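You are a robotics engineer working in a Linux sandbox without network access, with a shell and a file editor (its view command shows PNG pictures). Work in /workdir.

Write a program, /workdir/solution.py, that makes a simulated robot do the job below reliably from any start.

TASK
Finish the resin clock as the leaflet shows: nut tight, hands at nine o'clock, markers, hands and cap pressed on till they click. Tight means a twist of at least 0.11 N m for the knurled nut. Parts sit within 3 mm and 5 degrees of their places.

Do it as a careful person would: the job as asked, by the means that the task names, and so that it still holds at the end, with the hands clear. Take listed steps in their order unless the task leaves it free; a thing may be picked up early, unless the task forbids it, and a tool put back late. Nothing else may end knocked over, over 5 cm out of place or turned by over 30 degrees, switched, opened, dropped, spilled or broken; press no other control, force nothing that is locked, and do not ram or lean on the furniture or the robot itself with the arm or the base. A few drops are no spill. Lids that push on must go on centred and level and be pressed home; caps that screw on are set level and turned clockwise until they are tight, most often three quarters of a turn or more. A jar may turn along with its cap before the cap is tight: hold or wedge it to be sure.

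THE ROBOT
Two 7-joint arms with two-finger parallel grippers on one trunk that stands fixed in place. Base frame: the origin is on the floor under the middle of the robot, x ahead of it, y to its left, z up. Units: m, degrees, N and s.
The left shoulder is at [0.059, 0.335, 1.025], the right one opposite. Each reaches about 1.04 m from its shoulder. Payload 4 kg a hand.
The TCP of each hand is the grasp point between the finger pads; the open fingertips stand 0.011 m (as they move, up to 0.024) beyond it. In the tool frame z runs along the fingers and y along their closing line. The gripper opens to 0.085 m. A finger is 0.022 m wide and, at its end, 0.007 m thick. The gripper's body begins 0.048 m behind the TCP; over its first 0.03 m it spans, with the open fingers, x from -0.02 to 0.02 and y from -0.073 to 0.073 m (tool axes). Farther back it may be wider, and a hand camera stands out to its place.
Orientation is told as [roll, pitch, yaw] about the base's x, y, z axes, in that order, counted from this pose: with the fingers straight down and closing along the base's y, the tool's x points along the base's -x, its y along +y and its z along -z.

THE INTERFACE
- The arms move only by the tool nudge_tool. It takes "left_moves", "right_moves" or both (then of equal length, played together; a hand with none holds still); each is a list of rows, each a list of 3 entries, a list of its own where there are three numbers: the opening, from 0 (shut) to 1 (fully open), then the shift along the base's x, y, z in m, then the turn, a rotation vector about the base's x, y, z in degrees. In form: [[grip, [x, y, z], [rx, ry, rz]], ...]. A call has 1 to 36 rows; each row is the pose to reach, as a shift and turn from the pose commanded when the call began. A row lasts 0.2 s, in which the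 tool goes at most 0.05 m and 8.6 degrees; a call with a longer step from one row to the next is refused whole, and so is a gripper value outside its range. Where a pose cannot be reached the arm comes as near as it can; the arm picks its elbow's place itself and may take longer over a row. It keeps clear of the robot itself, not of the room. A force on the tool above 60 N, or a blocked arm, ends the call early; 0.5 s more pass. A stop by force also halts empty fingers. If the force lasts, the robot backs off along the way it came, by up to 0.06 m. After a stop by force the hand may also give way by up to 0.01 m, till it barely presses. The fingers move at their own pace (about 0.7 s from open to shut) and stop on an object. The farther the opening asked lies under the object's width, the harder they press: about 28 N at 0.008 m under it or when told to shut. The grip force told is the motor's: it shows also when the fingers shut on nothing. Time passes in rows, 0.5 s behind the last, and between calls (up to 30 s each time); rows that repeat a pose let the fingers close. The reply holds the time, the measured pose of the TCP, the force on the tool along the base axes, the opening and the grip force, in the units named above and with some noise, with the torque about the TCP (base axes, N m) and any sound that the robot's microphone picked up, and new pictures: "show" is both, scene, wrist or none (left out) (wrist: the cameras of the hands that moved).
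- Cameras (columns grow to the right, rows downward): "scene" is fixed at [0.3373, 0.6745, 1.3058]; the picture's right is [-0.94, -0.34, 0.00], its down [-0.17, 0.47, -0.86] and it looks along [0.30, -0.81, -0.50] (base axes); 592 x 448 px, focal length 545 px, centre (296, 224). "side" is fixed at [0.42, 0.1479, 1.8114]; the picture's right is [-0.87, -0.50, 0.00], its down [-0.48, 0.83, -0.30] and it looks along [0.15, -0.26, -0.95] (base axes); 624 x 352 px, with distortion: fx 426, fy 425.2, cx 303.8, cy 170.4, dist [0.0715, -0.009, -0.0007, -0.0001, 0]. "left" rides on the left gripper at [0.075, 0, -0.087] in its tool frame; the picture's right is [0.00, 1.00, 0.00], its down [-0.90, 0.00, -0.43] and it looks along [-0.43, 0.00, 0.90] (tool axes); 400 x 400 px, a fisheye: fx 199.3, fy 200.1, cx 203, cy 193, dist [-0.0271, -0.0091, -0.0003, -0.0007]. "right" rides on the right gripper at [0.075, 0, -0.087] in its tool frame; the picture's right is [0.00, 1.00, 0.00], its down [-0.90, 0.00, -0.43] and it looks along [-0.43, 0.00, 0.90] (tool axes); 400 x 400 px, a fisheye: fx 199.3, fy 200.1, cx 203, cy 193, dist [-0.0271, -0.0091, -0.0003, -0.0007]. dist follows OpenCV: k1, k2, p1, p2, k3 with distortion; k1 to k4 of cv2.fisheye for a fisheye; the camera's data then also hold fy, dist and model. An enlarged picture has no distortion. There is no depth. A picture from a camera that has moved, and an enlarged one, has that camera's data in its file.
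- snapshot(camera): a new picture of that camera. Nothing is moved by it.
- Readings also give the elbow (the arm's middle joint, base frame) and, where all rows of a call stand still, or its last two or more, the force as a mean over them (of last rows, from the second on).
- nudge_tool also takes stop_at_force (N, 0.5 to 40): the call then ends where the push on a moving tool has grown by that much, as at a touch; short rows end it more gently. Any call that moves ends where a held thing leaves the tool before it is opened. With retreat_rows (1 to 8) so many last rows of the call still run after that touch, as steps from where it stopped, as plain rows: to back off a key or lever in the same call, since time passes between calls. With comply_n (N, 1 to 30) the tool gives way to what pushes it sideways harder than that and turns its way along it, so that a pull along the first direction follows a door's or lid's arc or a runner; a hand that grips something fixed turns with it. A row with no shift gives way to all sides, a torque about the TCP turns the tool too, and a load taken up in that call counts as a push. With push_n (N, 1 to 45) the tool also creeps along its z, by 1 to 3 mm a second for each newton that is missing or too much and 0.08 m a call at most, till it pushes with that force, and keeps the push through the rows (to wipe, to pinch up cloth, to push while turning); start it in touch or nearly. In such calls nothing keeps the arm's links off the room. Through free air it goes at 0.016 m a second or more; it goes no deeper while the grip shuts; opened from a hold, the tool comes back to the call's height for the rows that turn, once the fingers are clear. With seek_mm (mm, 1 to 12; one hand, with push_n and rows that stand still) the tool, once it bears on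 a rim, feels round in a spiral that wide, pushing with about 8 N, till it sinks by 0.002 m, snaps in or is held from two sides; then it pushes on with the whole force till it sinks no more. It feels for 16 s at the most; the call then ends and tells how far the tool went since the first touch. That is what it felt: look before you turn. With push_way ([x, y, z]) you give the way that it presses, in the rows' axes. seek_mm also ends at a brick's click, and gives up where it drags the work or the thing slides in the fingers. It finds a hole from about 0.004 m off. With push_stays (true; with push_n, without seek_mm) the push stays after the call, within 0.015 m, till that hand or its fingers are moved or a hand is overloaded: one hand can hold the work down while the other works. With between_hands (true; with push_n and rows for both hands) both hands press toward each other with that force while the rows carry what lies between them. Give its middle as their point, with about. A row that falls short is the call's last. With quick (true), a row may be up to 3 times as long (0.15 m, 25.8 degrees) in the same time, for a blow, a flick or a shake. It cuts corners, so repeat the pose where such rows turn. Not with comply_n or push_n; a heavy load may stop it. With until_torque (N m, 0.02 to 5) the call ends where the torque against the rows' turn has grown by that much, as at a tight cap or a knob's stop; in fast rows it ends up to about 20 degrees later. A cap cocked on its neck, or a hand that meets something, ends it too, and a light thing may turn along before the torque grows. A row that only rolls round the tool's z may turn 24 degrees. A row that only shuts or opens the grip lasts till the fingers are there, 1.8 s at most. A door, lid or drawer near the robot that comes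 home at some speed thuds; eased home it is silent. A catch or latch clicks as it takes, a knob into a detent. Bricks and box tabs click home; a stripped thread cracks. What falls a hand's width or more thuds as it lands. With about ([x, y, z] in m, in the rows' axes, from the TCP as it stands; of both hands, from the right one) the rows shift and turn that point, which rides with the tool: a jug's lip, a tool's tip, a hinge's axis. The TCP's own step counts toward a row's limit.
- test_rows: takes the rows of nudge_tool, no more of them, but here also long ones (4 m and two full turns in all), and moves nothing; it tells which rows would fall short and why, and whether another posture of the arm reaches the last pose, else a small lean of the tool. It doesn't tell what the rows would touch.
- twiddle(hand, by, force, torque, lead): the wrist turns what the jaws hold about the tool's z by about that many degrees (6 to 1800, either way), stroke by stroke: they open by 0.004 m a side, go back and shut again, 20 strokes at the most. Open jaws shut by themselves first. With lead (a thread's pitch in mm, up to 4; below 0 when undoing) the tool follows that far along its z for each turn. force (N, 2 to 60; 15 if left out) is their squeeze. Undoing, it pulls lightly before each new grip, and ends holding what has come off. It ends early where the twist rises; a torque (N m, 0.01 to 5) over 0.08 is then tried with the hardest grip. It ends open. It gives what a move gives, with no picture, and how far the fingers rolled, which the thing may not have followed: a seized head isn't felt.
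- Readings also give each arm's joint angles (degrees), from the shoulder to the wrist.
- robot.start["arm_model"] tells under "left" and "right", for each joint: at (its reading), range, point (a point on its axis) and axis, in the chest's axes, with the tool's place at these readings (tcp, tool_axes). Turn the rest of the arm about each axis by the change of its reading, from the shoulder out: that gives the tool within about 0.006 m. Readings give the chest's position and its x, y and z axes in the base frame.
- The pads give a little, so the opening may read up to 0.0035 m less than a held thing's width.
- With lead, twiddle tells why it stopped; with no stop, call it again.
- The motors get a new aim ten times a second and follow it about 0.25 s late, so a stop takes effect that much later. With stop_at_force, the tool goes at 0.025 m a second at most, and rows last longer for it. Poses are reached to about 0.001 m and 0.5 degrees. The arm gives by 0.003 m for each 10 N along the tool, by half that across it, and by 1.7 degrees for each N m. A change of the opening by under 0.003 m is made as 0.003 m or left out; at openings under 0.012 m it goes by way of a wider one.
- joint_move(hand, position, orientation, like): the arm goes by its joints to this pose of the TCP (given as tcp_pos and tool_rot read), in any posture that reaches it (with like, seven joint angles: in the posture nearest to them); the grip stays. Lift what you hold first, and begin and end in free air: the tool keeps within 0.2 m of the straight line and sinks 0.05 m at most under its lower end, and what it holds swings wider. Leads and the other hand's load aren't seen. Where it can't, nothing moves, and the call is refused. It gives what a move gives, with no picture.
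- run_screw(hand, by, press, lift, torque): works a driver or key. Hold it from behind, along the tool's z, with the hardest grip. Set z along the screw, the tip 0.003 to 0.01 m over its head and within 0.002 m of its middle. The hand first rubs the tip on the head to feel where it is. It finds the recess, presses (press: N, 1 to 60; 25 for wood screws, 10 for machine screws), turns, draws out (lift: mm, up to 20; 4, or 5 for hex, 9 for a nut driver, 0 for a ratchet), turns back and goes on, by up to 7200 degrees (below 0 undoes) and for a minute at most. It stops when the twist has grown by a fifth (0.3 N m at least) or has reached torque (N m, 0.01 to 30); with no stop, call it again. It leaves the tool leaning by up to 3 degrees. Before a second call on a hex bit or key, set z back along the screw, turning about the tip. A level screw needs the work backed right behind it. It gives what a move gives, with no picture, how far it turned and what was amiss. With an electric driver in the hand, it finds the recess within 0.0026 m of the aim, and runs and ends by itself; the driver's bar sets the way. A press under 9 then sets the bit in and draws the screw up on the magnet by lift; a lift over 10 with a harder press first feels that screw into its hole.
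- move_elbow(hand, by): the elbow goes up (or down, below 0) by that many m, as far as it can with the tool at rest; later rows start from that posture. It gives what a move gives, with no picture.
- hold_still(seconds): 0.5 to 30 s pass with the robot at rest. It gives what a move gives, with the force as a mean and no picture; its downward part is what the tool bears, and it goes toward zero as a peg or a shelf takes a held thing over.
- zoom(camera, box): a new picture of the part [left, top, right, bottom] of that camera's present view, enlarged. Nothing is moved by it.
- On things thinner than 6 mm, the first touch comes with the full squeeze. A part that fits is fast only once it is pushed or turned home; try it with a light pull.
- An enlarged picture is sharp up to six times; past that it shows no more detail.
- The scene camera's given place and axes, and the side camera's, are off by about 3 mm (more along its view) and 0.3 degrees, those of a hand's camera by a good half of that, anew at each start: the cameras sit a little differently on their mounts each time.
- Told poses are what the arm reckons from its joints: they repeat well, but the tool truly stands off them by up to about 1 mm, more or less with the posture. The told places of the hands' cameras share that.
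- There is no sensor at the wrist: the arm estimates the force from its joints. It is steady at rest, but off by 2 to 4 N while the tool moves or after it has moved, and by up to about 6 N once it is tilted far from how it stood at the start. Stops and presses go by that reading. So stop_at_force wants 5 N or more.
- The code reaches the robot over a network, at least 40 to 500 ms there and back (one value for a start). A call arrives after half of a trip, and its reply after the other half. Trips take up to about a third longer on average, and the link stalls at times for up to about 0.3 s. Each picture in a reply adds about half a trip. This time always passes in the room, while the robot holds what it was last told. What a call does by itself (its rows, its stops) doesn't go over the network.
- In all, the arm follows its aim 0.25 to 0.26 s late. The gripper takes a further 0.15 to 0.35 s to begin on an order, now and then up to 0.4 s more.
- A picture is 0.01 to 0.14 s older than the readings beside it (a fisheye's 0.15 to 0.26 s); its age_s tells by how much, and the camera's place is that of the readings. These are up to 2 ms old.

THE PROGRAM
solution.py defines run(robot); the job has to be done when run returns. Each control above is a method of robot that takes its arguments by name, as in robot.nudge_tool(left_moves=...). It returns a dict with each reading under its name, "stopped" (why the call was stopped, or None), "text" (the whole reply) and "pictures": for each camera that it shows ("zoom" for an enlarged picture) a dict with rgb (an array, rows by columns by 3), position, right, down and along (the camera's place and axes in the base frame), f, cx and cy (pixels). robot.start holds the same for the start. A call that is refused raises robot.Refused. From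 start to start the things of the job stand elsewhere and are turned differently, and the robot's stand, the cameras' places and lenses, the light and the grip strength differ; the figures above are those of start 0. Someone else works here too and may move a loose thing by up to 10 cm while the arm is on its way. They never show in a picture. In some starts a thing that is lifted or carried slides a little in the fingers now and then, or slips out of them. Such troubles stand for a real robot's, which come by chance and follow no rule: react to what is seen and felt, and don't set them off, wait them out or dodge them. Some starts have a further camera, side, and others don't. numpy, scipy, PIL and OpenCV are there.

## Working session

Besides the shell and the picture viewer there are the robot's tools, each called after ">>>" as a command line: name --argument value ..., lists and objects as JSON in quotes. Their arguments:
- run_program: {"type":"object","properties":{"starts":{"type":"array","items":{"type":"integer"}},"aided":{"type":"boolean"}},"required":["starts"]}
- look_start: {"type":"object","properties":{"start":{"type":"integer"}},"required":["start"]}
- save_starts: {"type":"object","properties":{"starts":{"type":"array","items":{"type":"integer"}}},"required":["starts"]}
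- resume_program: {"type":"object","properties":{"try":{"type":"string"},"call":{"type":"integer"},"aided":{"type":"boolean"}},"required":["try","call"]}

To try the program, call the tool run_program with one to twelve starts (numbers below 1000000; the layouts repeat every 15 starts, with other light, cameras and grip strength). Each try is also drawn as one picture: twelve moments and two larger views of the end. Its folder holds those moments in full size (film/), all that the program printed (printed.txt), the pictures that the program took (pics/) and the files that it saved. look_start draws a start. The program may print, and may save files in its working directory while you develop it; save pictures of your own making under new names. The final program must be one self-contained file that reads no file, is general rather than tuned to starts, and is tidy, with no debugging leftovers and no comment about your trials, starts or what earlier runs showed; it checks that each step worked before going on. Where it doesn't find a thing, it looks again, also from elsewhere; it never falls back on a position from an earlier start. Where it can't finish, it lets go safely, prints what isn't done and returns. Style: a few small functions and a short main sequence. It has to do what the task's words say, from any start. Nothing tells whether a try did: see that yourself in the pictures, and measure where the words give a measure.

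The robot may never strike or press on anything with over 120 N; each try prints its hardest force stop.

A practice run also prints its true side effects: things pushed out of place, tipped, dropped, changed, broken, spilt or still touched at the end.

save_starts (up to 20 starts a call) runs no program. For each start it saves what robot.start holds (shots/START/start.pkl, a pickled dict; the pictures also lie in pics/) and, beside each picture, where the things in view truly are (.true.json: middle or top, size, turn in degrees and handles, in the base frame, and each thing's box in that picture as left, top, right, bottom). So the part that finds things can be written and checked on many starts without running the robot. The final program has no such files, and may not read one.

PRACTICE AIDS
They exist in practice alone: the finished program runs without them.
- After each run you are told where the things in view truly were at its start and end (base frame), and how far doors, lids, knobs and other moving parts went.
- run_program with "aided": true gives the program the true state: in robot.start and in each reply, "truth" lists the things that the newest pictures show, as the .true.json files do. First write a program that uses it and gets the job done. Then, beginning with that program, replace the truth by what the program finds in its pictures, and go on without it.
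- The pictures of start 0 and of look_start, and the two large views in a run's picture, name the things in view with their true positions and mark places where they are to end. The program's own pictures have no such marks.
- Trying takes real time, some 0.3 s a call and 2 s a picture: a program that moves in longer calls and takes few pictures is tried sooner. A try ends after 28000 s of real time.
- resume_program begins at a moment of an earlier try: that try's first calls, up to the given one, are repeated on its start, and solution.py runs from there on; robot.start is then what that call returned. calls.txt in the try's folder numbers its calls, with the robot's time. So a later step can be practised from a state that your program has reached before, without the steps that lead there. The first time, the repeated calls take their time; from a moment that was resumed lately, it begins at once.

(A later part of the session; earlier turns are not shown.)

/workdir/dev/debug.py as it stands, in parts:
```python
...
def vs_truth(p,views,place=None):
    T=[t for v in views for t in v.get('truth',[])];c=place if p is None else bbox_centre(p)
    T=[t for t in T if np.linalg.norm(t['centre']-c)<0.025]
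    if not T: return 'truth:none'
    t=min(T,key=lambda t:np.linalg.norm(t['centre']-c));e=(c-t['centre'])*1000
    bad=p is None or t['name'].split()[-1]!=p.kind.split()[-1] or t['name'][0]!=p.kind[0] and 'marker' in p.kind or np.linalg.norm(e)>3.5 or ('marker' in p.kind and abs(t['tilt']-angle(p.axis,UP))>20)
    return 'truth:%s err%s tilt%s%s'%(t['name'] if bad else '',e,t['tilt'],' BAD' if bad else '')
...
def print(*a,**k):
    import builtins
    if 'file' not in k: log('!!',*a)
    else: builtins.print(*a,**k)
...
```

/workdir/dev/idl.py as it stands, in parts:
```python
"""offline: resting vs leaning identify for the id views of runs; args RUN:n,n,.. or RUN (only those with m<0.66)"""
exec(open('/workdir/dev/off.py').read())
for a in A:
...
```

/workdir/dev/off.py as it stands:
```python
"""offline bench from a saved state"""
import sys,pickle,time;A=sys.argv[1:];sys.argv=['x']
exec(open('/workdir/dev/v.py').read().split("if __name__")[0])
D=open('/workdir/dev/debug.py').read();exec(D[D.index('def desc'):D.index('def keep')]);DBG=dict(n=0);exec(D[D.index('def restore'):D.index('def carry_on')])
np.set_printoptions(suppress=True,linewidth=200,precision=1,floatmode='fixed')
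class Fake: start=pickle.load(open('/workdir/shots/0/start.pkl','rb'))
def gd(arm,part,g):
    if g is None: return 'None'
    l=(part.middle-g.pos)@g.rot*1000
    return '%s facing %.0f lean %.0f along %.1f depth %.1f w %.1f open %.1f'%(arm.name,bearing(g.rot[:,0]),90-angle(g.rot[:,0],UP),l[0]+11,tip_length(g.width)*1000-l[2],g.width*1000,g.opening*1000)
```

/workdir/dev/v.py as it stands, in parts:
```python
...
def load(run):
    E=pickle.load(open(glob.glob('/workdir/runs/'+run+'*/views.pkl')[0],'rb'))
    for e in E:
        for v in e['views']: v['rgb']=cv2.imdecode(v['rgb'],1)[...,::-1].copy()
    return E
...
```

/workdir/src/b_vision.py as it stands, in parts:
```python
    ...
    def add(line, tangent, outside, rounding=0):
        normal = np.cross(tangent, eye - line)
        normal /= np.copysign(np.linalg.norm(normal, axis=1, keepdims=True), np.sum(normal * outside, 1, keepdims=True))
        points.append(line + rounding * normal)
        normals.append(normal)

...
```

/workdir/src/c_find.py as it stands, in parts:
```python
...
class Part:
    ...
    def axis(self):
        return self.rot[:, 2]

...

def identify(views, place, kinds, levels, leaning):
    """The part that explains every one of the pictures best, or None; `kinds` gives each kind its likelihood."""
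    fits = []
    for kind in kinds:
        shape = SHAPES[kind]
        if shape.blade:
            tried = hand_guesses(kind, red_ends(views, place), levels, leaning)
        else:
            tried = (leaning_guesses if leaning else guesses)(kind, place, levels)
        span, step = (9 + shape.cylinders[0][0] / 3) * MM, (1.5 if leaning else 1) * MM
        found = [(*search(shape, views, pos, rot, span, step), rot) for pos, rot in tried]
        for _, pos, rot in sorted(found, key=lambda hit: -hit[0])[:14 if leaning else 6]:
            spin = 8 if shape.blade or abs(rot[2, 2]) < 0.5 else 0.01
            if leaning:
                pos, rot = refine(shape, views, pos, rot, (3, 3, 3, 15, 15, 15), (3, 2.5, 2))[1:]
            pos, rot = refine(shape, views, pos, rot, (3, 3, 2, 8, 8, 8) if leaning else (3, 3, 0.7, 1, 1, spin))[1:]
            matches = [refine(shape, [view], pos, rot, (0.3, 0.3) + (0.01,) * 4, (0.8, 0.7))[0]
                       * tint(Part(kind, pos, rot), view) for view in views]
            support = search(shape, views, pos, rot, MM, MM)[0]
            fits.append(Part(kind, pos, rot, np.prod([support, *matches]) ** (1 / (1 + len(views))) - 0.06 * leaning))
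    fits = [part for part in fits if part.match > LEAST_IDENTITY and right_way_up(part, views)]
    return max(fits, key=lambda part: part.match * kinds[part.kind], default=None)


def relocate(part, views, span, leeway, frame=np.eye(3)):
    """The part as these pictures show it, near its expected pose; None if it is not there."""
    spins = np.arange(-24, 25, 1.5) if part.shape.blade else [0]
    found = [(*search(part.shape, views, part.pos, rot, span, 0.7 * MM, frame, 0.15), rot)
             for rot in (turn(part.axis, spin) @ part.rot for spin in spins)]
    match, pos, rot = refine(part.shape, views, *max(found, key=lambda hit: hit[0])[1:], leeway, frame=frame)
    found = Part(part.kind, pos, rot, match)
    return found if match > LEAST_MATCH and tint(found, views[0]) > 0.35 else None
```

View /workdir/pics/a.png

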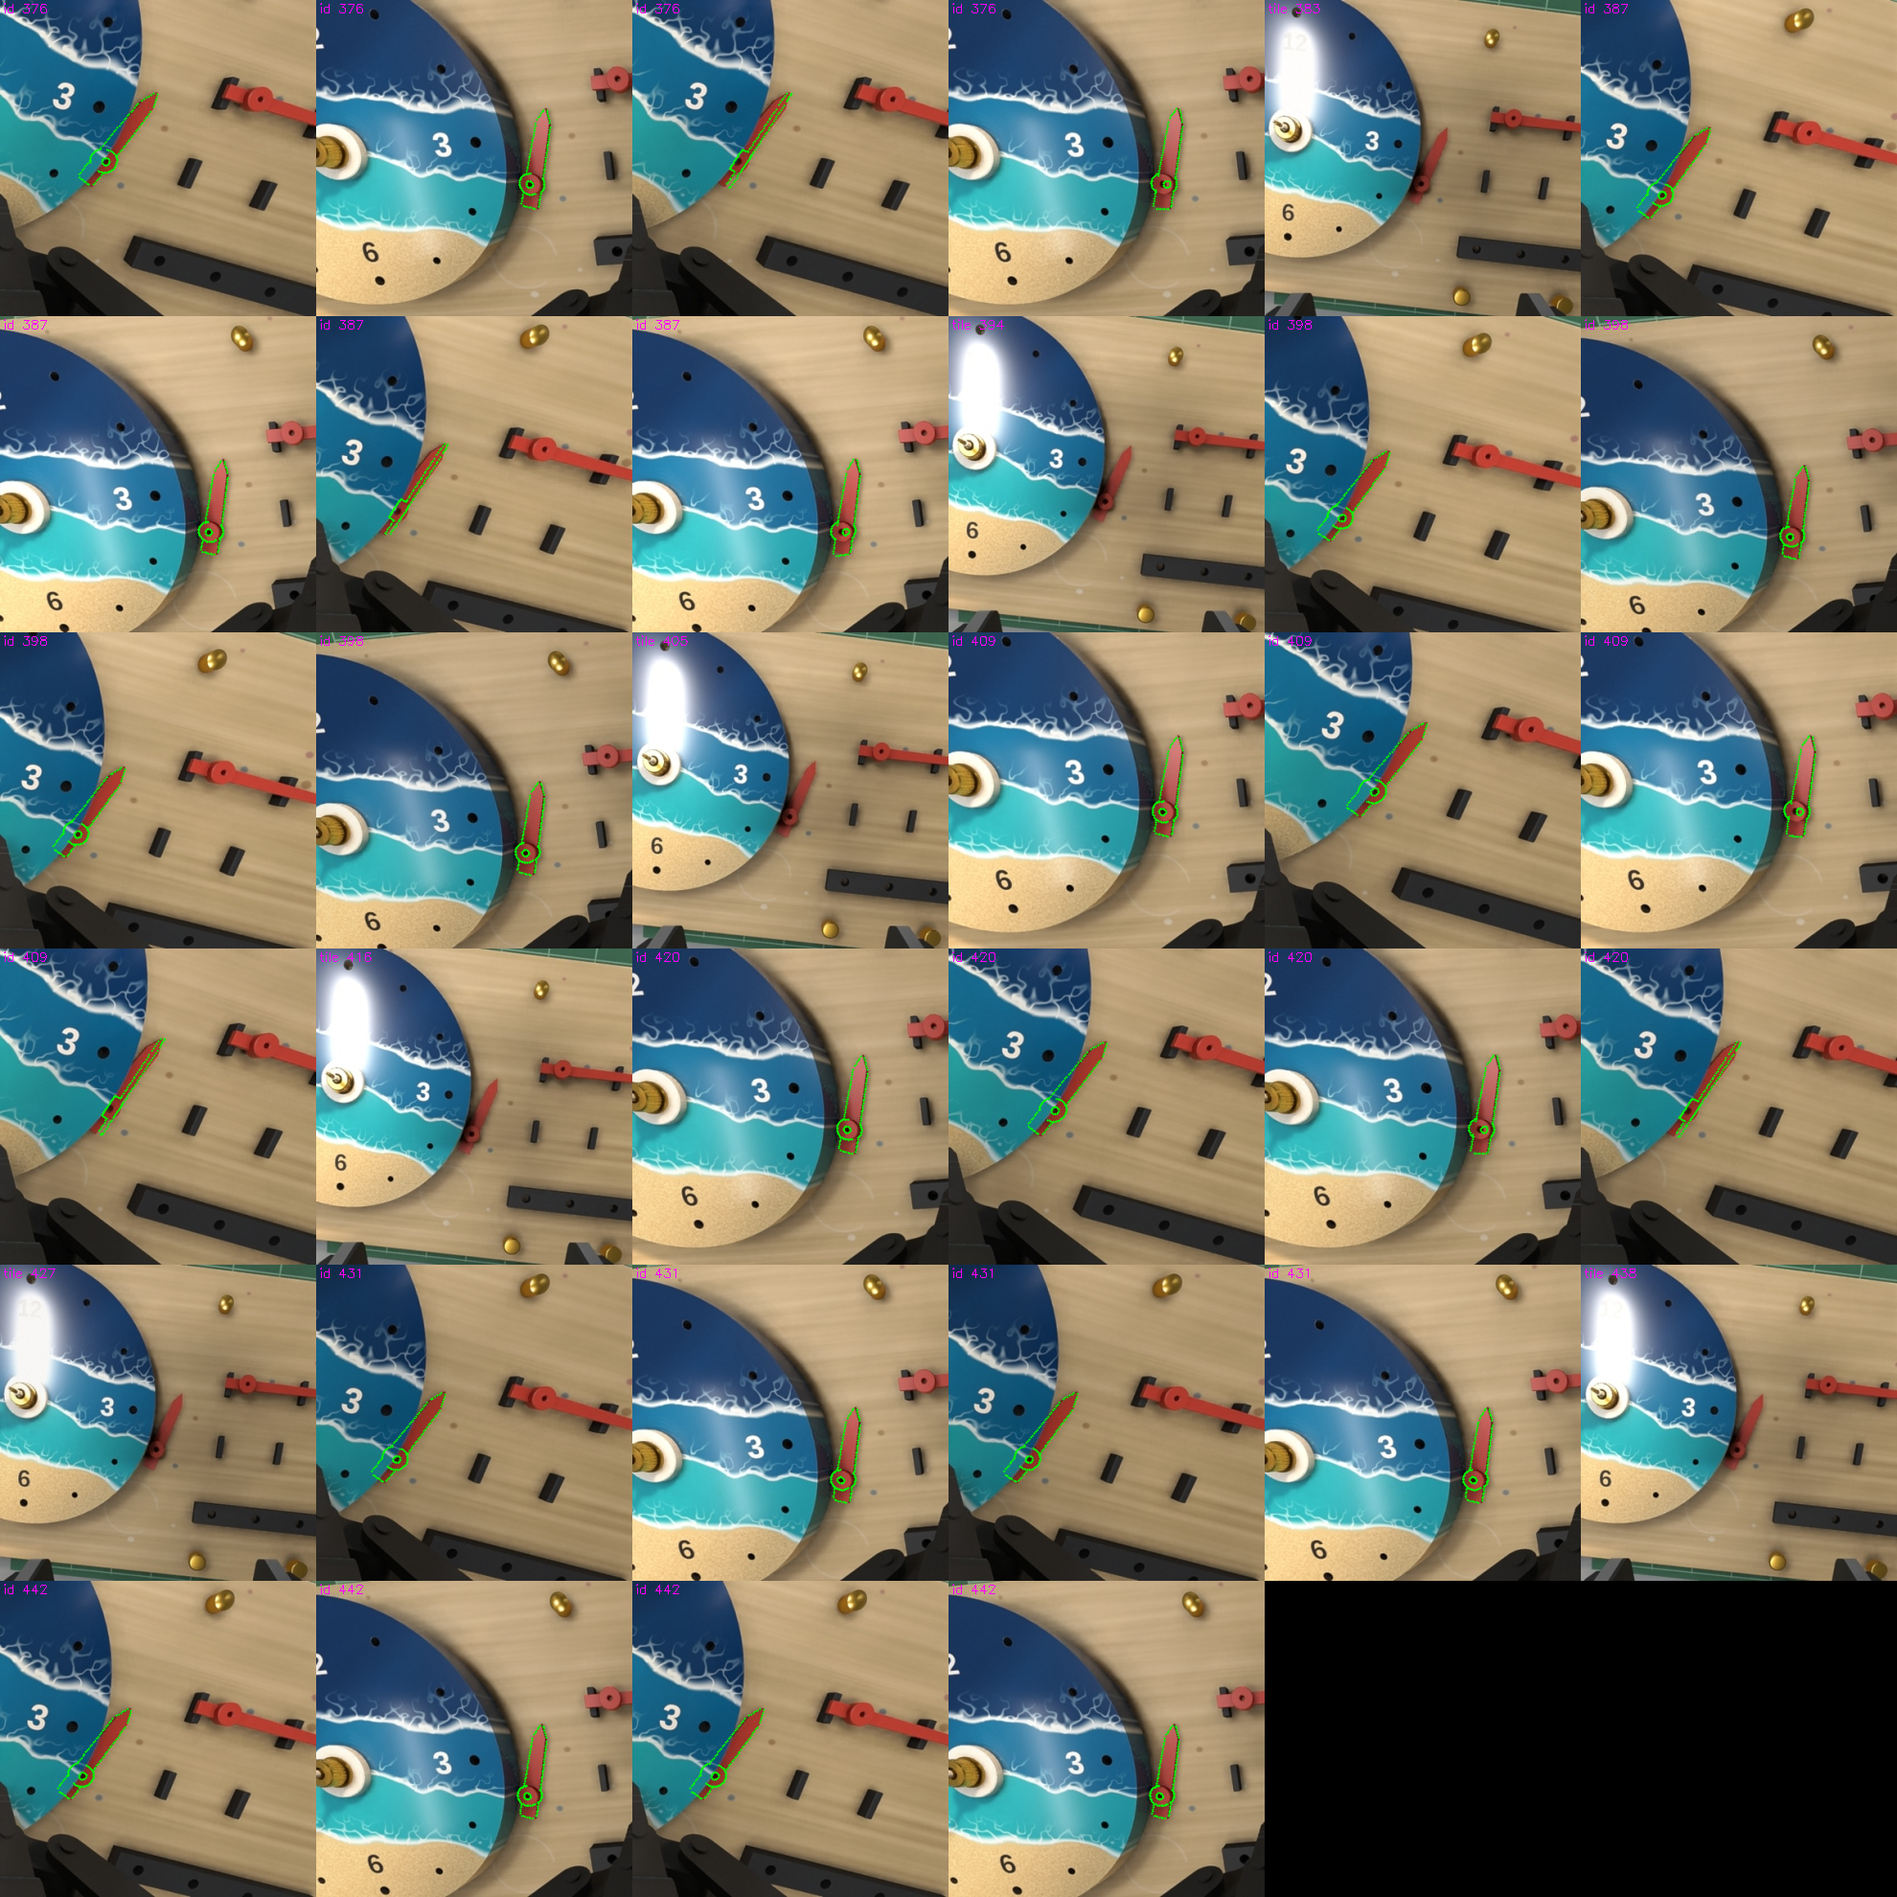

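```bash
cd /workdir; awk -F/ '$1>=815 && $1<=838' runs/030_start32/log.txt | cut -c1-170 | head -20; awk -F/ '$1>=168 && $1<=430' runs/030_start31/log.txt | cut -c1-150 | grep -v 'take_stock\|stock done\|seat\|mate\|press\|identify.*white marker' | head -70; python3 dev/v.py 330 4 030_start32 824-836
```

```text
816/1531   relocate minute hand [ 743.6 -258.6  775.4]L-30/t16 m0.72 yaw-56.3 shift [ 0.6 -0.7 -0.1] turn 0.1 truth:none
819/1537   take right off [0.3 0.3 0.0] w18.5 F [ 0.0 -0.4  3.3]
822/1542   seat [ 730.4 -129.6  773.7] shift [ 1.4 -0.0  0.0] m0.48
823/1542   relocate minute hand [ 704.9 -102.6  818.5]U m0.52 yaw-0.1 shift [ 1.1  0.5 -0.1] turn 1.6 truth:none
828/1549     ~ nudge_tool stopped in row 3 (right hand): the held thing left the tool; the commanded pose is now the measured one
828/1549   mate tries 1 at [-0.4 -0.1 38.9] lean 17
828/1549 !! minute hand: stopped in row 3 (right hand): the held thing left the tool; the commanded pose is now the measured one; trying again
830/1552 take_stock 0.09 missing ['minute hand']
836/1558 identify [ 734.2 -159.4] minute hand [ 730.3 -138.1  784.3]U m0.64 yaw-83.0 truth:knurled nut err[ 0.2 -8.0  2.8] tilt0 BAD
836/1558 identify LEAN [ 734.2 -159.4] minute hand [ 729.7 -130.3  806.1]L39/t169 m0.72 yaw-83.0 truth:knurled nut err[ 0.2  0.1 17.7] tilt0 BAD
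836/1558 stock done; missing ['minute hand']
836/1558 take_stock 0.11 missing ['minute hand']
168/306 !! INJECTED drop of centre disc row 0 at [724.9 -94.7 818.3]
170/309 !! centre disc: injected drop; trying again
178/323 identify [ 721.4 -106.3] centre disc [724.5 -94.6 774.5]U m0.83 truth: err[-0.5  0.4  1.0] tilt0
178/323 pick right centre disc [724.5 -94.6 774.5]U m0.83 twist 40 lean 15 open 52 rise 0.7 
181/330   relocate centre disc [724.6 -94.9 774.6]U m0.91 shift [ 0.1 -0.3  0.2] turn 0.0 truth: err[-0.4  0.1  1.1] tilt0
184/337   take right off [ 2.9  0.9 -5.2] w0.0 F [-0.3 -0.8  5.1]
184/337 !! centre disc: the fingers hold 0 mm instead of 42; trying again
199/371 identify [712.8 -99.1] centre disc [719.3 -89.0 774.6]U m0.85 truth: err[-0.7 -0.0  1.1] tilt0
199/371 pick right centre disc [719.3 -89.0 774.6]U m0.85 twist -30 lean 14 open 52 rise 0.4 
202/377   relocate centre disc [719.5 -89.3 774.7]U m0.87 shift [ 0.2 -0.3  0.1] turn 0.0 truth: err[-0.5 -0.3  1.2] tilt0
205/385     ~ nudge_tool stopped in row 1 (right hand): the held thing left the tool; the commanded pose is now the measured one
205/385   take right off [ 2.5 -3.2 -5.6] w0.0 F [-0.7 -0.7 -1.3]
205/385 !! centre disc: the fingers hold 0 mm instead of 42; trying again
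211/393 identify [ 811.2 -129.2] None truth:none
219/417 identify [ 807.7 -133.3] None truth:none
223/426 identify [724.1 -82.2] centre disc [725.2 -71.3 774.2]U m0.82 truth: err[-0.8  0.7  0.7] tilt0
223/426 pick right centre disc [725.2 -71.3 774.2]U m0.82 twist -15 lean 14 open 52 rise 0.7 
226/433   relocate centre disc [725.4 -71.4 774.2]U m0.78 shift [ 0.3 -0.2  0.0] turn 0.0 truth: err[-0.5  0.6  0.7] tilt0
229/440   take right off [ 0.3 -0.2 -0.6] w40.5 F [-1.2 -0.3 -1.0]
233/444   relocate centre disc [ 698.7 -111.3  817.5]U m0.75 shift [-0.3 -0.2 -0.3] turn 0.5 truth: err[-0.3 -0.3  0.0] tilt1
244/466 == step washer 1
245/468 pick left washer [785.0 150.5 760.1]U m0.72 twist 15 lean 21 open 35 rise -5.0 
249/477   relocate washer [784.7 150.0 760.0]U m0.81 shift [-0.3 -0.5 -0.1] turn 0.0 truth: err[-0.3 -0.0  0.0] tilt0
252/484   take left off [ 0.4 -0.1 -0.0] w24.8 F [ 2.1 -0.4  1.8]
254/489 !! INJECTED drop of washer row 9 at [724.8 -94.3 820.5]
256/492 !! washer: injected drop; trying again
264/507 identify [733.9 -27.0] washer [739.5 -22.7 774.2]U m0.69 truth: err[-0.4  0.3  0.2] tilt0
264/507 identify LEAN [733.9 -27.0] washer [739.6 -22.6 774.3]U m0.65 truth: err[-0.4  0.5  0.3] tilt0
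264/507 pick right washer [739.5 -22.7 774.2]U m0.69 twist 0 lean 14 open 35 rise -0.1 grazing
267/515   relocate washer [739.7 -23.0 774.1]U m0.77 shift [ 0.1 -0.3 -0.1] turn 0.0 truth: err[-0.3  0.0  0.1] tilt0
272/525   take right off [ 1.2 -2.7 -0.8] w23.5 F [-1.3 -0.1  3.3]
274/529 !! INJECTED drop of washer row 1 at [705.1 -96.5 817.6]
276/532 !! washer: injected drop; trying again
285/552 identify [725.5 -44.5] washer [731.0 -40.5 774.4]U m0.71 truth: err[-1.0 -0.6  0.4] tilt0
285/552 identify LEAN [725.5 -44.5] washer [731.0 -40.6 774.4]U m0.68 truth: err[-1.0 -0.7  0.4] tilt0
285/552 pick right washer [731.0 -40.5 774.4]U m0.71 twist -0 lean 17 open 35 rise -0.0 grazing
288/560   relocate washer [731.0 -40.2 774.3]U m0.82 shift [-0.0  0.3 -0.1] turn 0.0 truth: err[-1.0 -0.2  0.3] tilt0
293/570   take right off [ 1.8  0.4 -1.8] w0.0 F [ 1.1 -1.3  2.7]
293/570 !! washer: the fingers hold 0 mm instead of 25; trying again
304/594 identify [739.9 -39.6] washer [732.9 -38.6 774.3]U m0.66 truth: err[-1.1  0.5  0.3] tilt0
304/594 identify LEAN [739.9 -39.6] washer [732.9 -39.1 774.5]U m0.63 truth: err[-1.1 -0.2  0.5] tilt0
304/594 pick right washer [732.9 -38.6 774.3]U m0.66 twist 30 lean 14 open 35 rise -0.5 grazing
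307/602   relocate washer [733.2 -39.1 774.2]U m0.69 shift [ 0.3 -0.6 -0.2] turn 0.0 truth: err[-0.8 -0.1  0.2] tilt0
312/612   take right off [ 1.8 -1.3 -0.6] w23.5 F [-2.3  0.0  2.4]
316/616   relocate washer [ 699.9 -111.5  819.1]U m0.72 shift [ 0.2  0.1 -0.3] turn 3.0 truth: err[-1.2 -0.5  0.1] tilt1
327/638 == step nut 1
328/640 pick left nut [764.7 212.4 752.3]U m0.73 twist -0 lean 21 open 30 rise 1.0 
332/649   relocate nut [764.7 211.8 752.4]U m0.64 shift [ 0.0 -0.6  0.1] turn 0.0 truth: err[-0.3 -0.2  0.4] tilt0
335/655   take left off [ 0.7 -0.1 -0.7] w20.8 F [-0.5  0.5  0.9]
337/661 !! INJECTED drop of nut row 10 at [708.3 -57.8 804.0]
339/664 !! nut: injected drop; trying again
347/678 identify [ 807.7 -132.4] None truth:none
351/687 identify [ 834.7 -127.7] None truth:none
356/700 identify [716.9  10.9] nut [721.3  10.7 752.4]U m0.52 truth: err[0.3 0.7 0.4] tilt0
356/700 identify LEAN [716.9  10.9] nut [721.3   9.2 757.3]L94/t60 m0.51 truth:knurled nut err[0.1 2.7 3.3] tilt0 BAD
356/700 pick left nut [721.3  10.7 752.4]U m0.52 twist -61 lean 40 open 30 rise 1.0 
359/712   relocate nut [721.3  10.8 752.5]U m0.81 shift [0.1 0.2 0.1] turn 0.0 truth: err[0.3 0.9 0.5] tilt0
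362/719   take left off [ 0.9 -2.6 -7.2] w0.0 F [0.7 3.4 6.6]
362/719 !! nut: the fingers hold 0 mm instead of 20; trying again
382/763 identify [724.9  12.0] None truth:knurled nut err[1.9 4.0 3.7] tilt0 BAD
387/779 identify [727.1 -48.5] None truth:none
391/788 identify [797.7 -69.8] None truth:none
399/804 identify [820.0 -74.5] None truth:none
403/814 identify [728.9 -21.5] None truth:none
411/838 identify [ 809.0 -131.6] None truth:none
415/846 identify [ 835.9 -126.9] None truth:none
420/861 identify [722.8  13.6] None truth:knurled nut err[-0.2  5.6  3.7] tilt0 BAD
420/861 identify LEAN [722.8  13.6] nut [722.8   8.2 758.3]L93/t62 m0.50 truth:knurled nut err[-0.3  3.7  4.2] tilt0 BAD
420/861 pick left nut [722.8   8.2 758.3]L93/t62 m0.50 twist 118 lean -20 open 28 rough 
423/874   relocate nut [723.2   8.6 758.3]L96/t62 m0.47 shift [0.4 0.4 0.0] turn 2.7 truth:knurled nut err[-0.1  4.1  4.2] tilt0 BAD
```

View /workdir/pics/a.png

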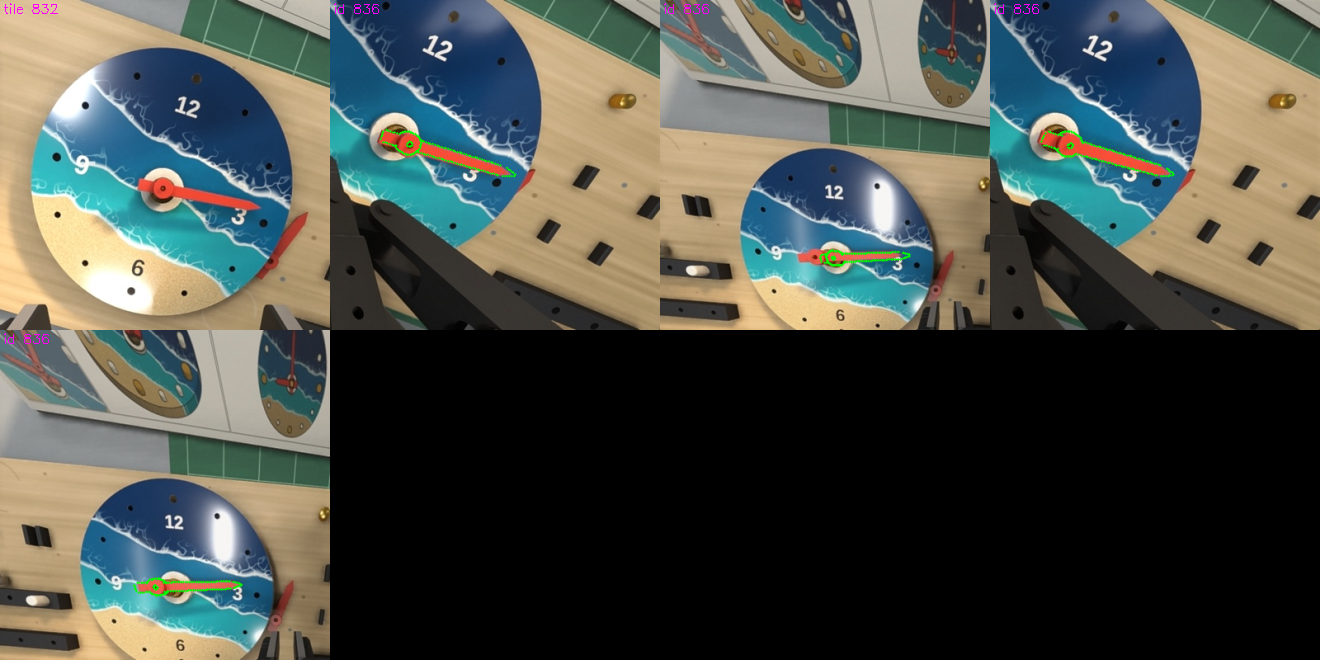

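```bash
cd /workdir; awk -F/ '$1>=606 && $1<=640' runs/030_start31/log.txt | cut -c1-150 | grep -v 'take_stock\|stock done\|seat\|mate\|press' | head -14; cat > /tmp/t6.py <<'E'
exec(open('/workdir/dev/off.py').read())
import builtins
src=open('/workdir/src/c_find.py').read();a=src.index('def identify');b_=src.index('def relocate')
exec(src[a:b_].replace('def identify','def allfits').replace('    fits = [part for part in fits if','    return fits\n    fits = [part for part in fits if'))
seen=set()
for run in ('028_start31','028_start32','028_start35','030_start31','030_start32','030_start35','028_start26'):
    for e in load(run):
        if e['tag']=='id' and 'minute hand' in e['kinds'] and e['n']>200 and (run,e['n']) not in seen and not (run=='030_start32' and 390<e['n']<800):
            seen.add((run,e['n']))
            lost={k:1 for k,w in e['kinds'].items() if w==1}
            F=allfits(e['views'],e['place'],lost,e['levels'],False);G=allfits(e['views'],e['place'],lost,e['levels'],True)
            m=lambda L:'%.2f'%max([p.match for p in L] or [0])
            best=max(F+G,key=lambda p:p.match,default=None)
            if best and best.match>0.5: print(run,e['n'],'rest',m(F),'up',m([p for p in G if p.axis[2]>.7]),'edge',m([p for p in G if abs(p.axis[2])<=.7]),'down',m([p for p in G if p.axis[2]<-.7]),vs_truth(best,e['views'])[-12:],flush=True)
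E
timeout 570 python3 /tmp/t6.py
```

```text
606/1432 !! INJECTED drop of minute hand row 6 at [ 728.6 -194.7  808.6]
608/1434 !! minute hand: injected drop; trying again
615/1445 identify [ 746.9 -264.4] minute hand [ 745.5 -260.9  774.1]L-71/t6 m0.55 yaw-59.2 truth:none
615/1445 identify LEAN [ 746.9 -264.4] minute hand [ 745.5 -259.9  774.4]L-100/t17 m0.70 yaw-58.3 truth:none
615/1445 pick right minute hand [ 745.5 -259.9  774.4]L-100/t17 m0.70 yaw-58.3 twist -71 lean 1 open 28 rise 3.0 
618/1452   relocate minute hand [ 746.2 -260.7  774.3]L-100/t17 m0.72 yaw-58.5 shift [ 0.7 -0.8 -0.1] turn 0.0 truth:none
621/1459   take right off [ 0.0 -0.9 -2.4] w0.0 F [ 0.7 -1.6  2.8]
621/1459 !! minute hand: the fingers hold 0 mm instead of 18; trying again
629/1471 identify [ 754.0 -259.4] minute hand [ 752.8 -259.6  773.8]U m0.50 yaw-52.8 truth:none
629/1471 identify LEAN [ 754.0 -259.4] minute hand [ 752.9 -258.8  774.2]L-99/t19 m0.69 yaw-51.4 truth:none
629/1471 pick right minute hand [ 752.9 -258.8  774.2]L-99/t19 m0.69 yaw-51.4 twist -82 lean 19 open 28 rise 3.0 
632/1480   relocate minute hand [ 753.4 -258.7  774.1]L-99/t19 m0.68 yaw-51.4 shift [ 0.5  0.1 -0.1] turn 0.0 truth:none
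635/1487   take right off [ 0.4 -0.4  0.1] w17.3 F [-1.7  0.3  0.6]
639/1492   relocate minute hand [717.6 -97.0 817.9]U m0.62 yaw0.6 shift [ 1.0 -0.5 -0.0] turn 3.4 truth:none
028_start31 582 rest 0.78 up 0.72 edge 0.50 down 0.65   2.0] tilt0
028_start31 599 rest 0.79 up 0.74 edge 0.53 down 0.65   1.5] tilt0
028_start31 649 rest 0.47 up 0.72 edge 0.49 down 0.66 truth:none
028_start31 664 rest 0.46 up 0.72 edge 0.48 down 0.68 truth:none
028_start31 674 rest 0.76 up 0.70 edge 0.50 down 0.60 truth:none
028_start31 691 rest 0.79 up 0.73 edge 0.62 down 0.66 truth:none
028_start32 660 rest 0.77 up 0.72 edge 0.56 down 0.72 truth:none
028_start32 666 rest 0.68 up 0.69 edge 0.49 down 0.65   0.8] tilt9
028_start32 678 rest 0.78 up 0.72 edge 0.58 down 0.73 truth:none
028_start32 684 rest 0.77 up 0.71 edge 0.45 down 0.66   1.7] tilt0
028_start32 701 rest 0.60 up 0.59 edge 0.45 down 0.73 0.5] tilt176
028_start32 714 rest 0.62 up 0.58 edge 0.48 down 0.74 0.1] tilt176
028_start32 727 rest 0.58 up 0.58 edge 0.47 down 0.70 0.3] tilt176
028_start35 526 rest 0.57 up 0.61 edge 0.76 down 0.59 -0.6] tilt90
028_start35 540 rest 0.56 up 0.60 edge 0.75 down 0.61 -0.2] tilt90
028_start35 555 rest 0.57 up 0.60 edge 0.76 down 0.60 -0.4] tilt90
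028_start35 569 rest 0.58 up 0.60 edge 0.74 down 0.60 -0.5] tilt90
028_start35 583 rest 0.57 up 0.61 edge 0.75 down 0.59  0.0] tilt90
028_start35 597 rest 0.57 up 0.63 edge 0.76 down 0.59  0.2] tilt90
028_start35 612 rest 0.58 up 0.60 edge 0.76 down 0.60 -0.3] tilt90
028_start35 638 rest 0.65 up 0.49 edge 0.52 down 0.60 truth:none
028_start35 642 rest 0.68 up 0.71 edge 0.41 down 0.70 truth:none
028_start35 656 rest 0.64 up 0.52 edge 0.48 down 0.57 truth:none
028_start35 704 rest 0.65 up 0.47 edge 0.50 down 0.52 truth:none
028_start35 708 rest 0.66 up 0.69 edge 0.47 down 0.70 truth:none
028_start35 722 rest 0.50 up 0.21 edge 0.25 down 0.25 truth:none
028_start35 732 rest 0.65 up 0.61 edge 0.48 down 0.58 truth:none
030_start31 548 rest 0.76 up 0.71 edge 0.60 down 0.71 truth:none
030_start31 554 rest 0.75 up 0.68 edge 0.40 down 0.71   1.8] tilt0
030_start31 571 rest 0.77 up 0.71 edge 0.45 down 0.63   1.7] tilt0
030_start31 615 rest 0.59 up 0.72 edge 0.46 down 0.67 truth:none
030_start31 629 rest 0.54 up 0.70 edge 0.44 down 0.67 truth:none
030_start32 353 rest 0.77 up 0.71 edge 0.53 down 0.72 truth:none
030_start32 359 rest 0.76 up 0.71 edge 0.47 down 0.66   1.0] tilt0
030_start32 376 rest 0.56 up 0.51 edge 0.58 down 0.46   2.4] tilt0
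030_start32 387 rest 0.59 up 0.52 edge 0.52 down 0.44   1.0] tilt0
030_start32 813 rest 0.50 up 0.67 edge 0.42 down 0.60 truth:none
030_start32 836 rest 0.68 up 0.71 edge 0.63 down 0.72 7] tilt0 BAD
030_start32 846 rest 0.68 up 0.67 edge 0.57 down 0.69 2] tilt0 BAD
030_start32 886 rest 0.64 up 0.68 edge 0.60 down 0.70 4] tilt0 BAD
030_start32 904 rest 0.67 up 0.69 edge 0.59 down 0.71 1] tilt0 BAD
030_start35 395 rest 0.81 up 0.75 edge 0.62 down 0.67   0.7] tilt0
030_start35 412 rest 0.78 up 0.73 edge 0.55 down 0.66 3 0.2] tilt0
028_start26 927 rest 0.74 up 0.70 edge 0.53 down 0.77 truth:none
028_start26 941 rest 0.72 up 0.67 edge 0.47 down 0.74 truth:none
```

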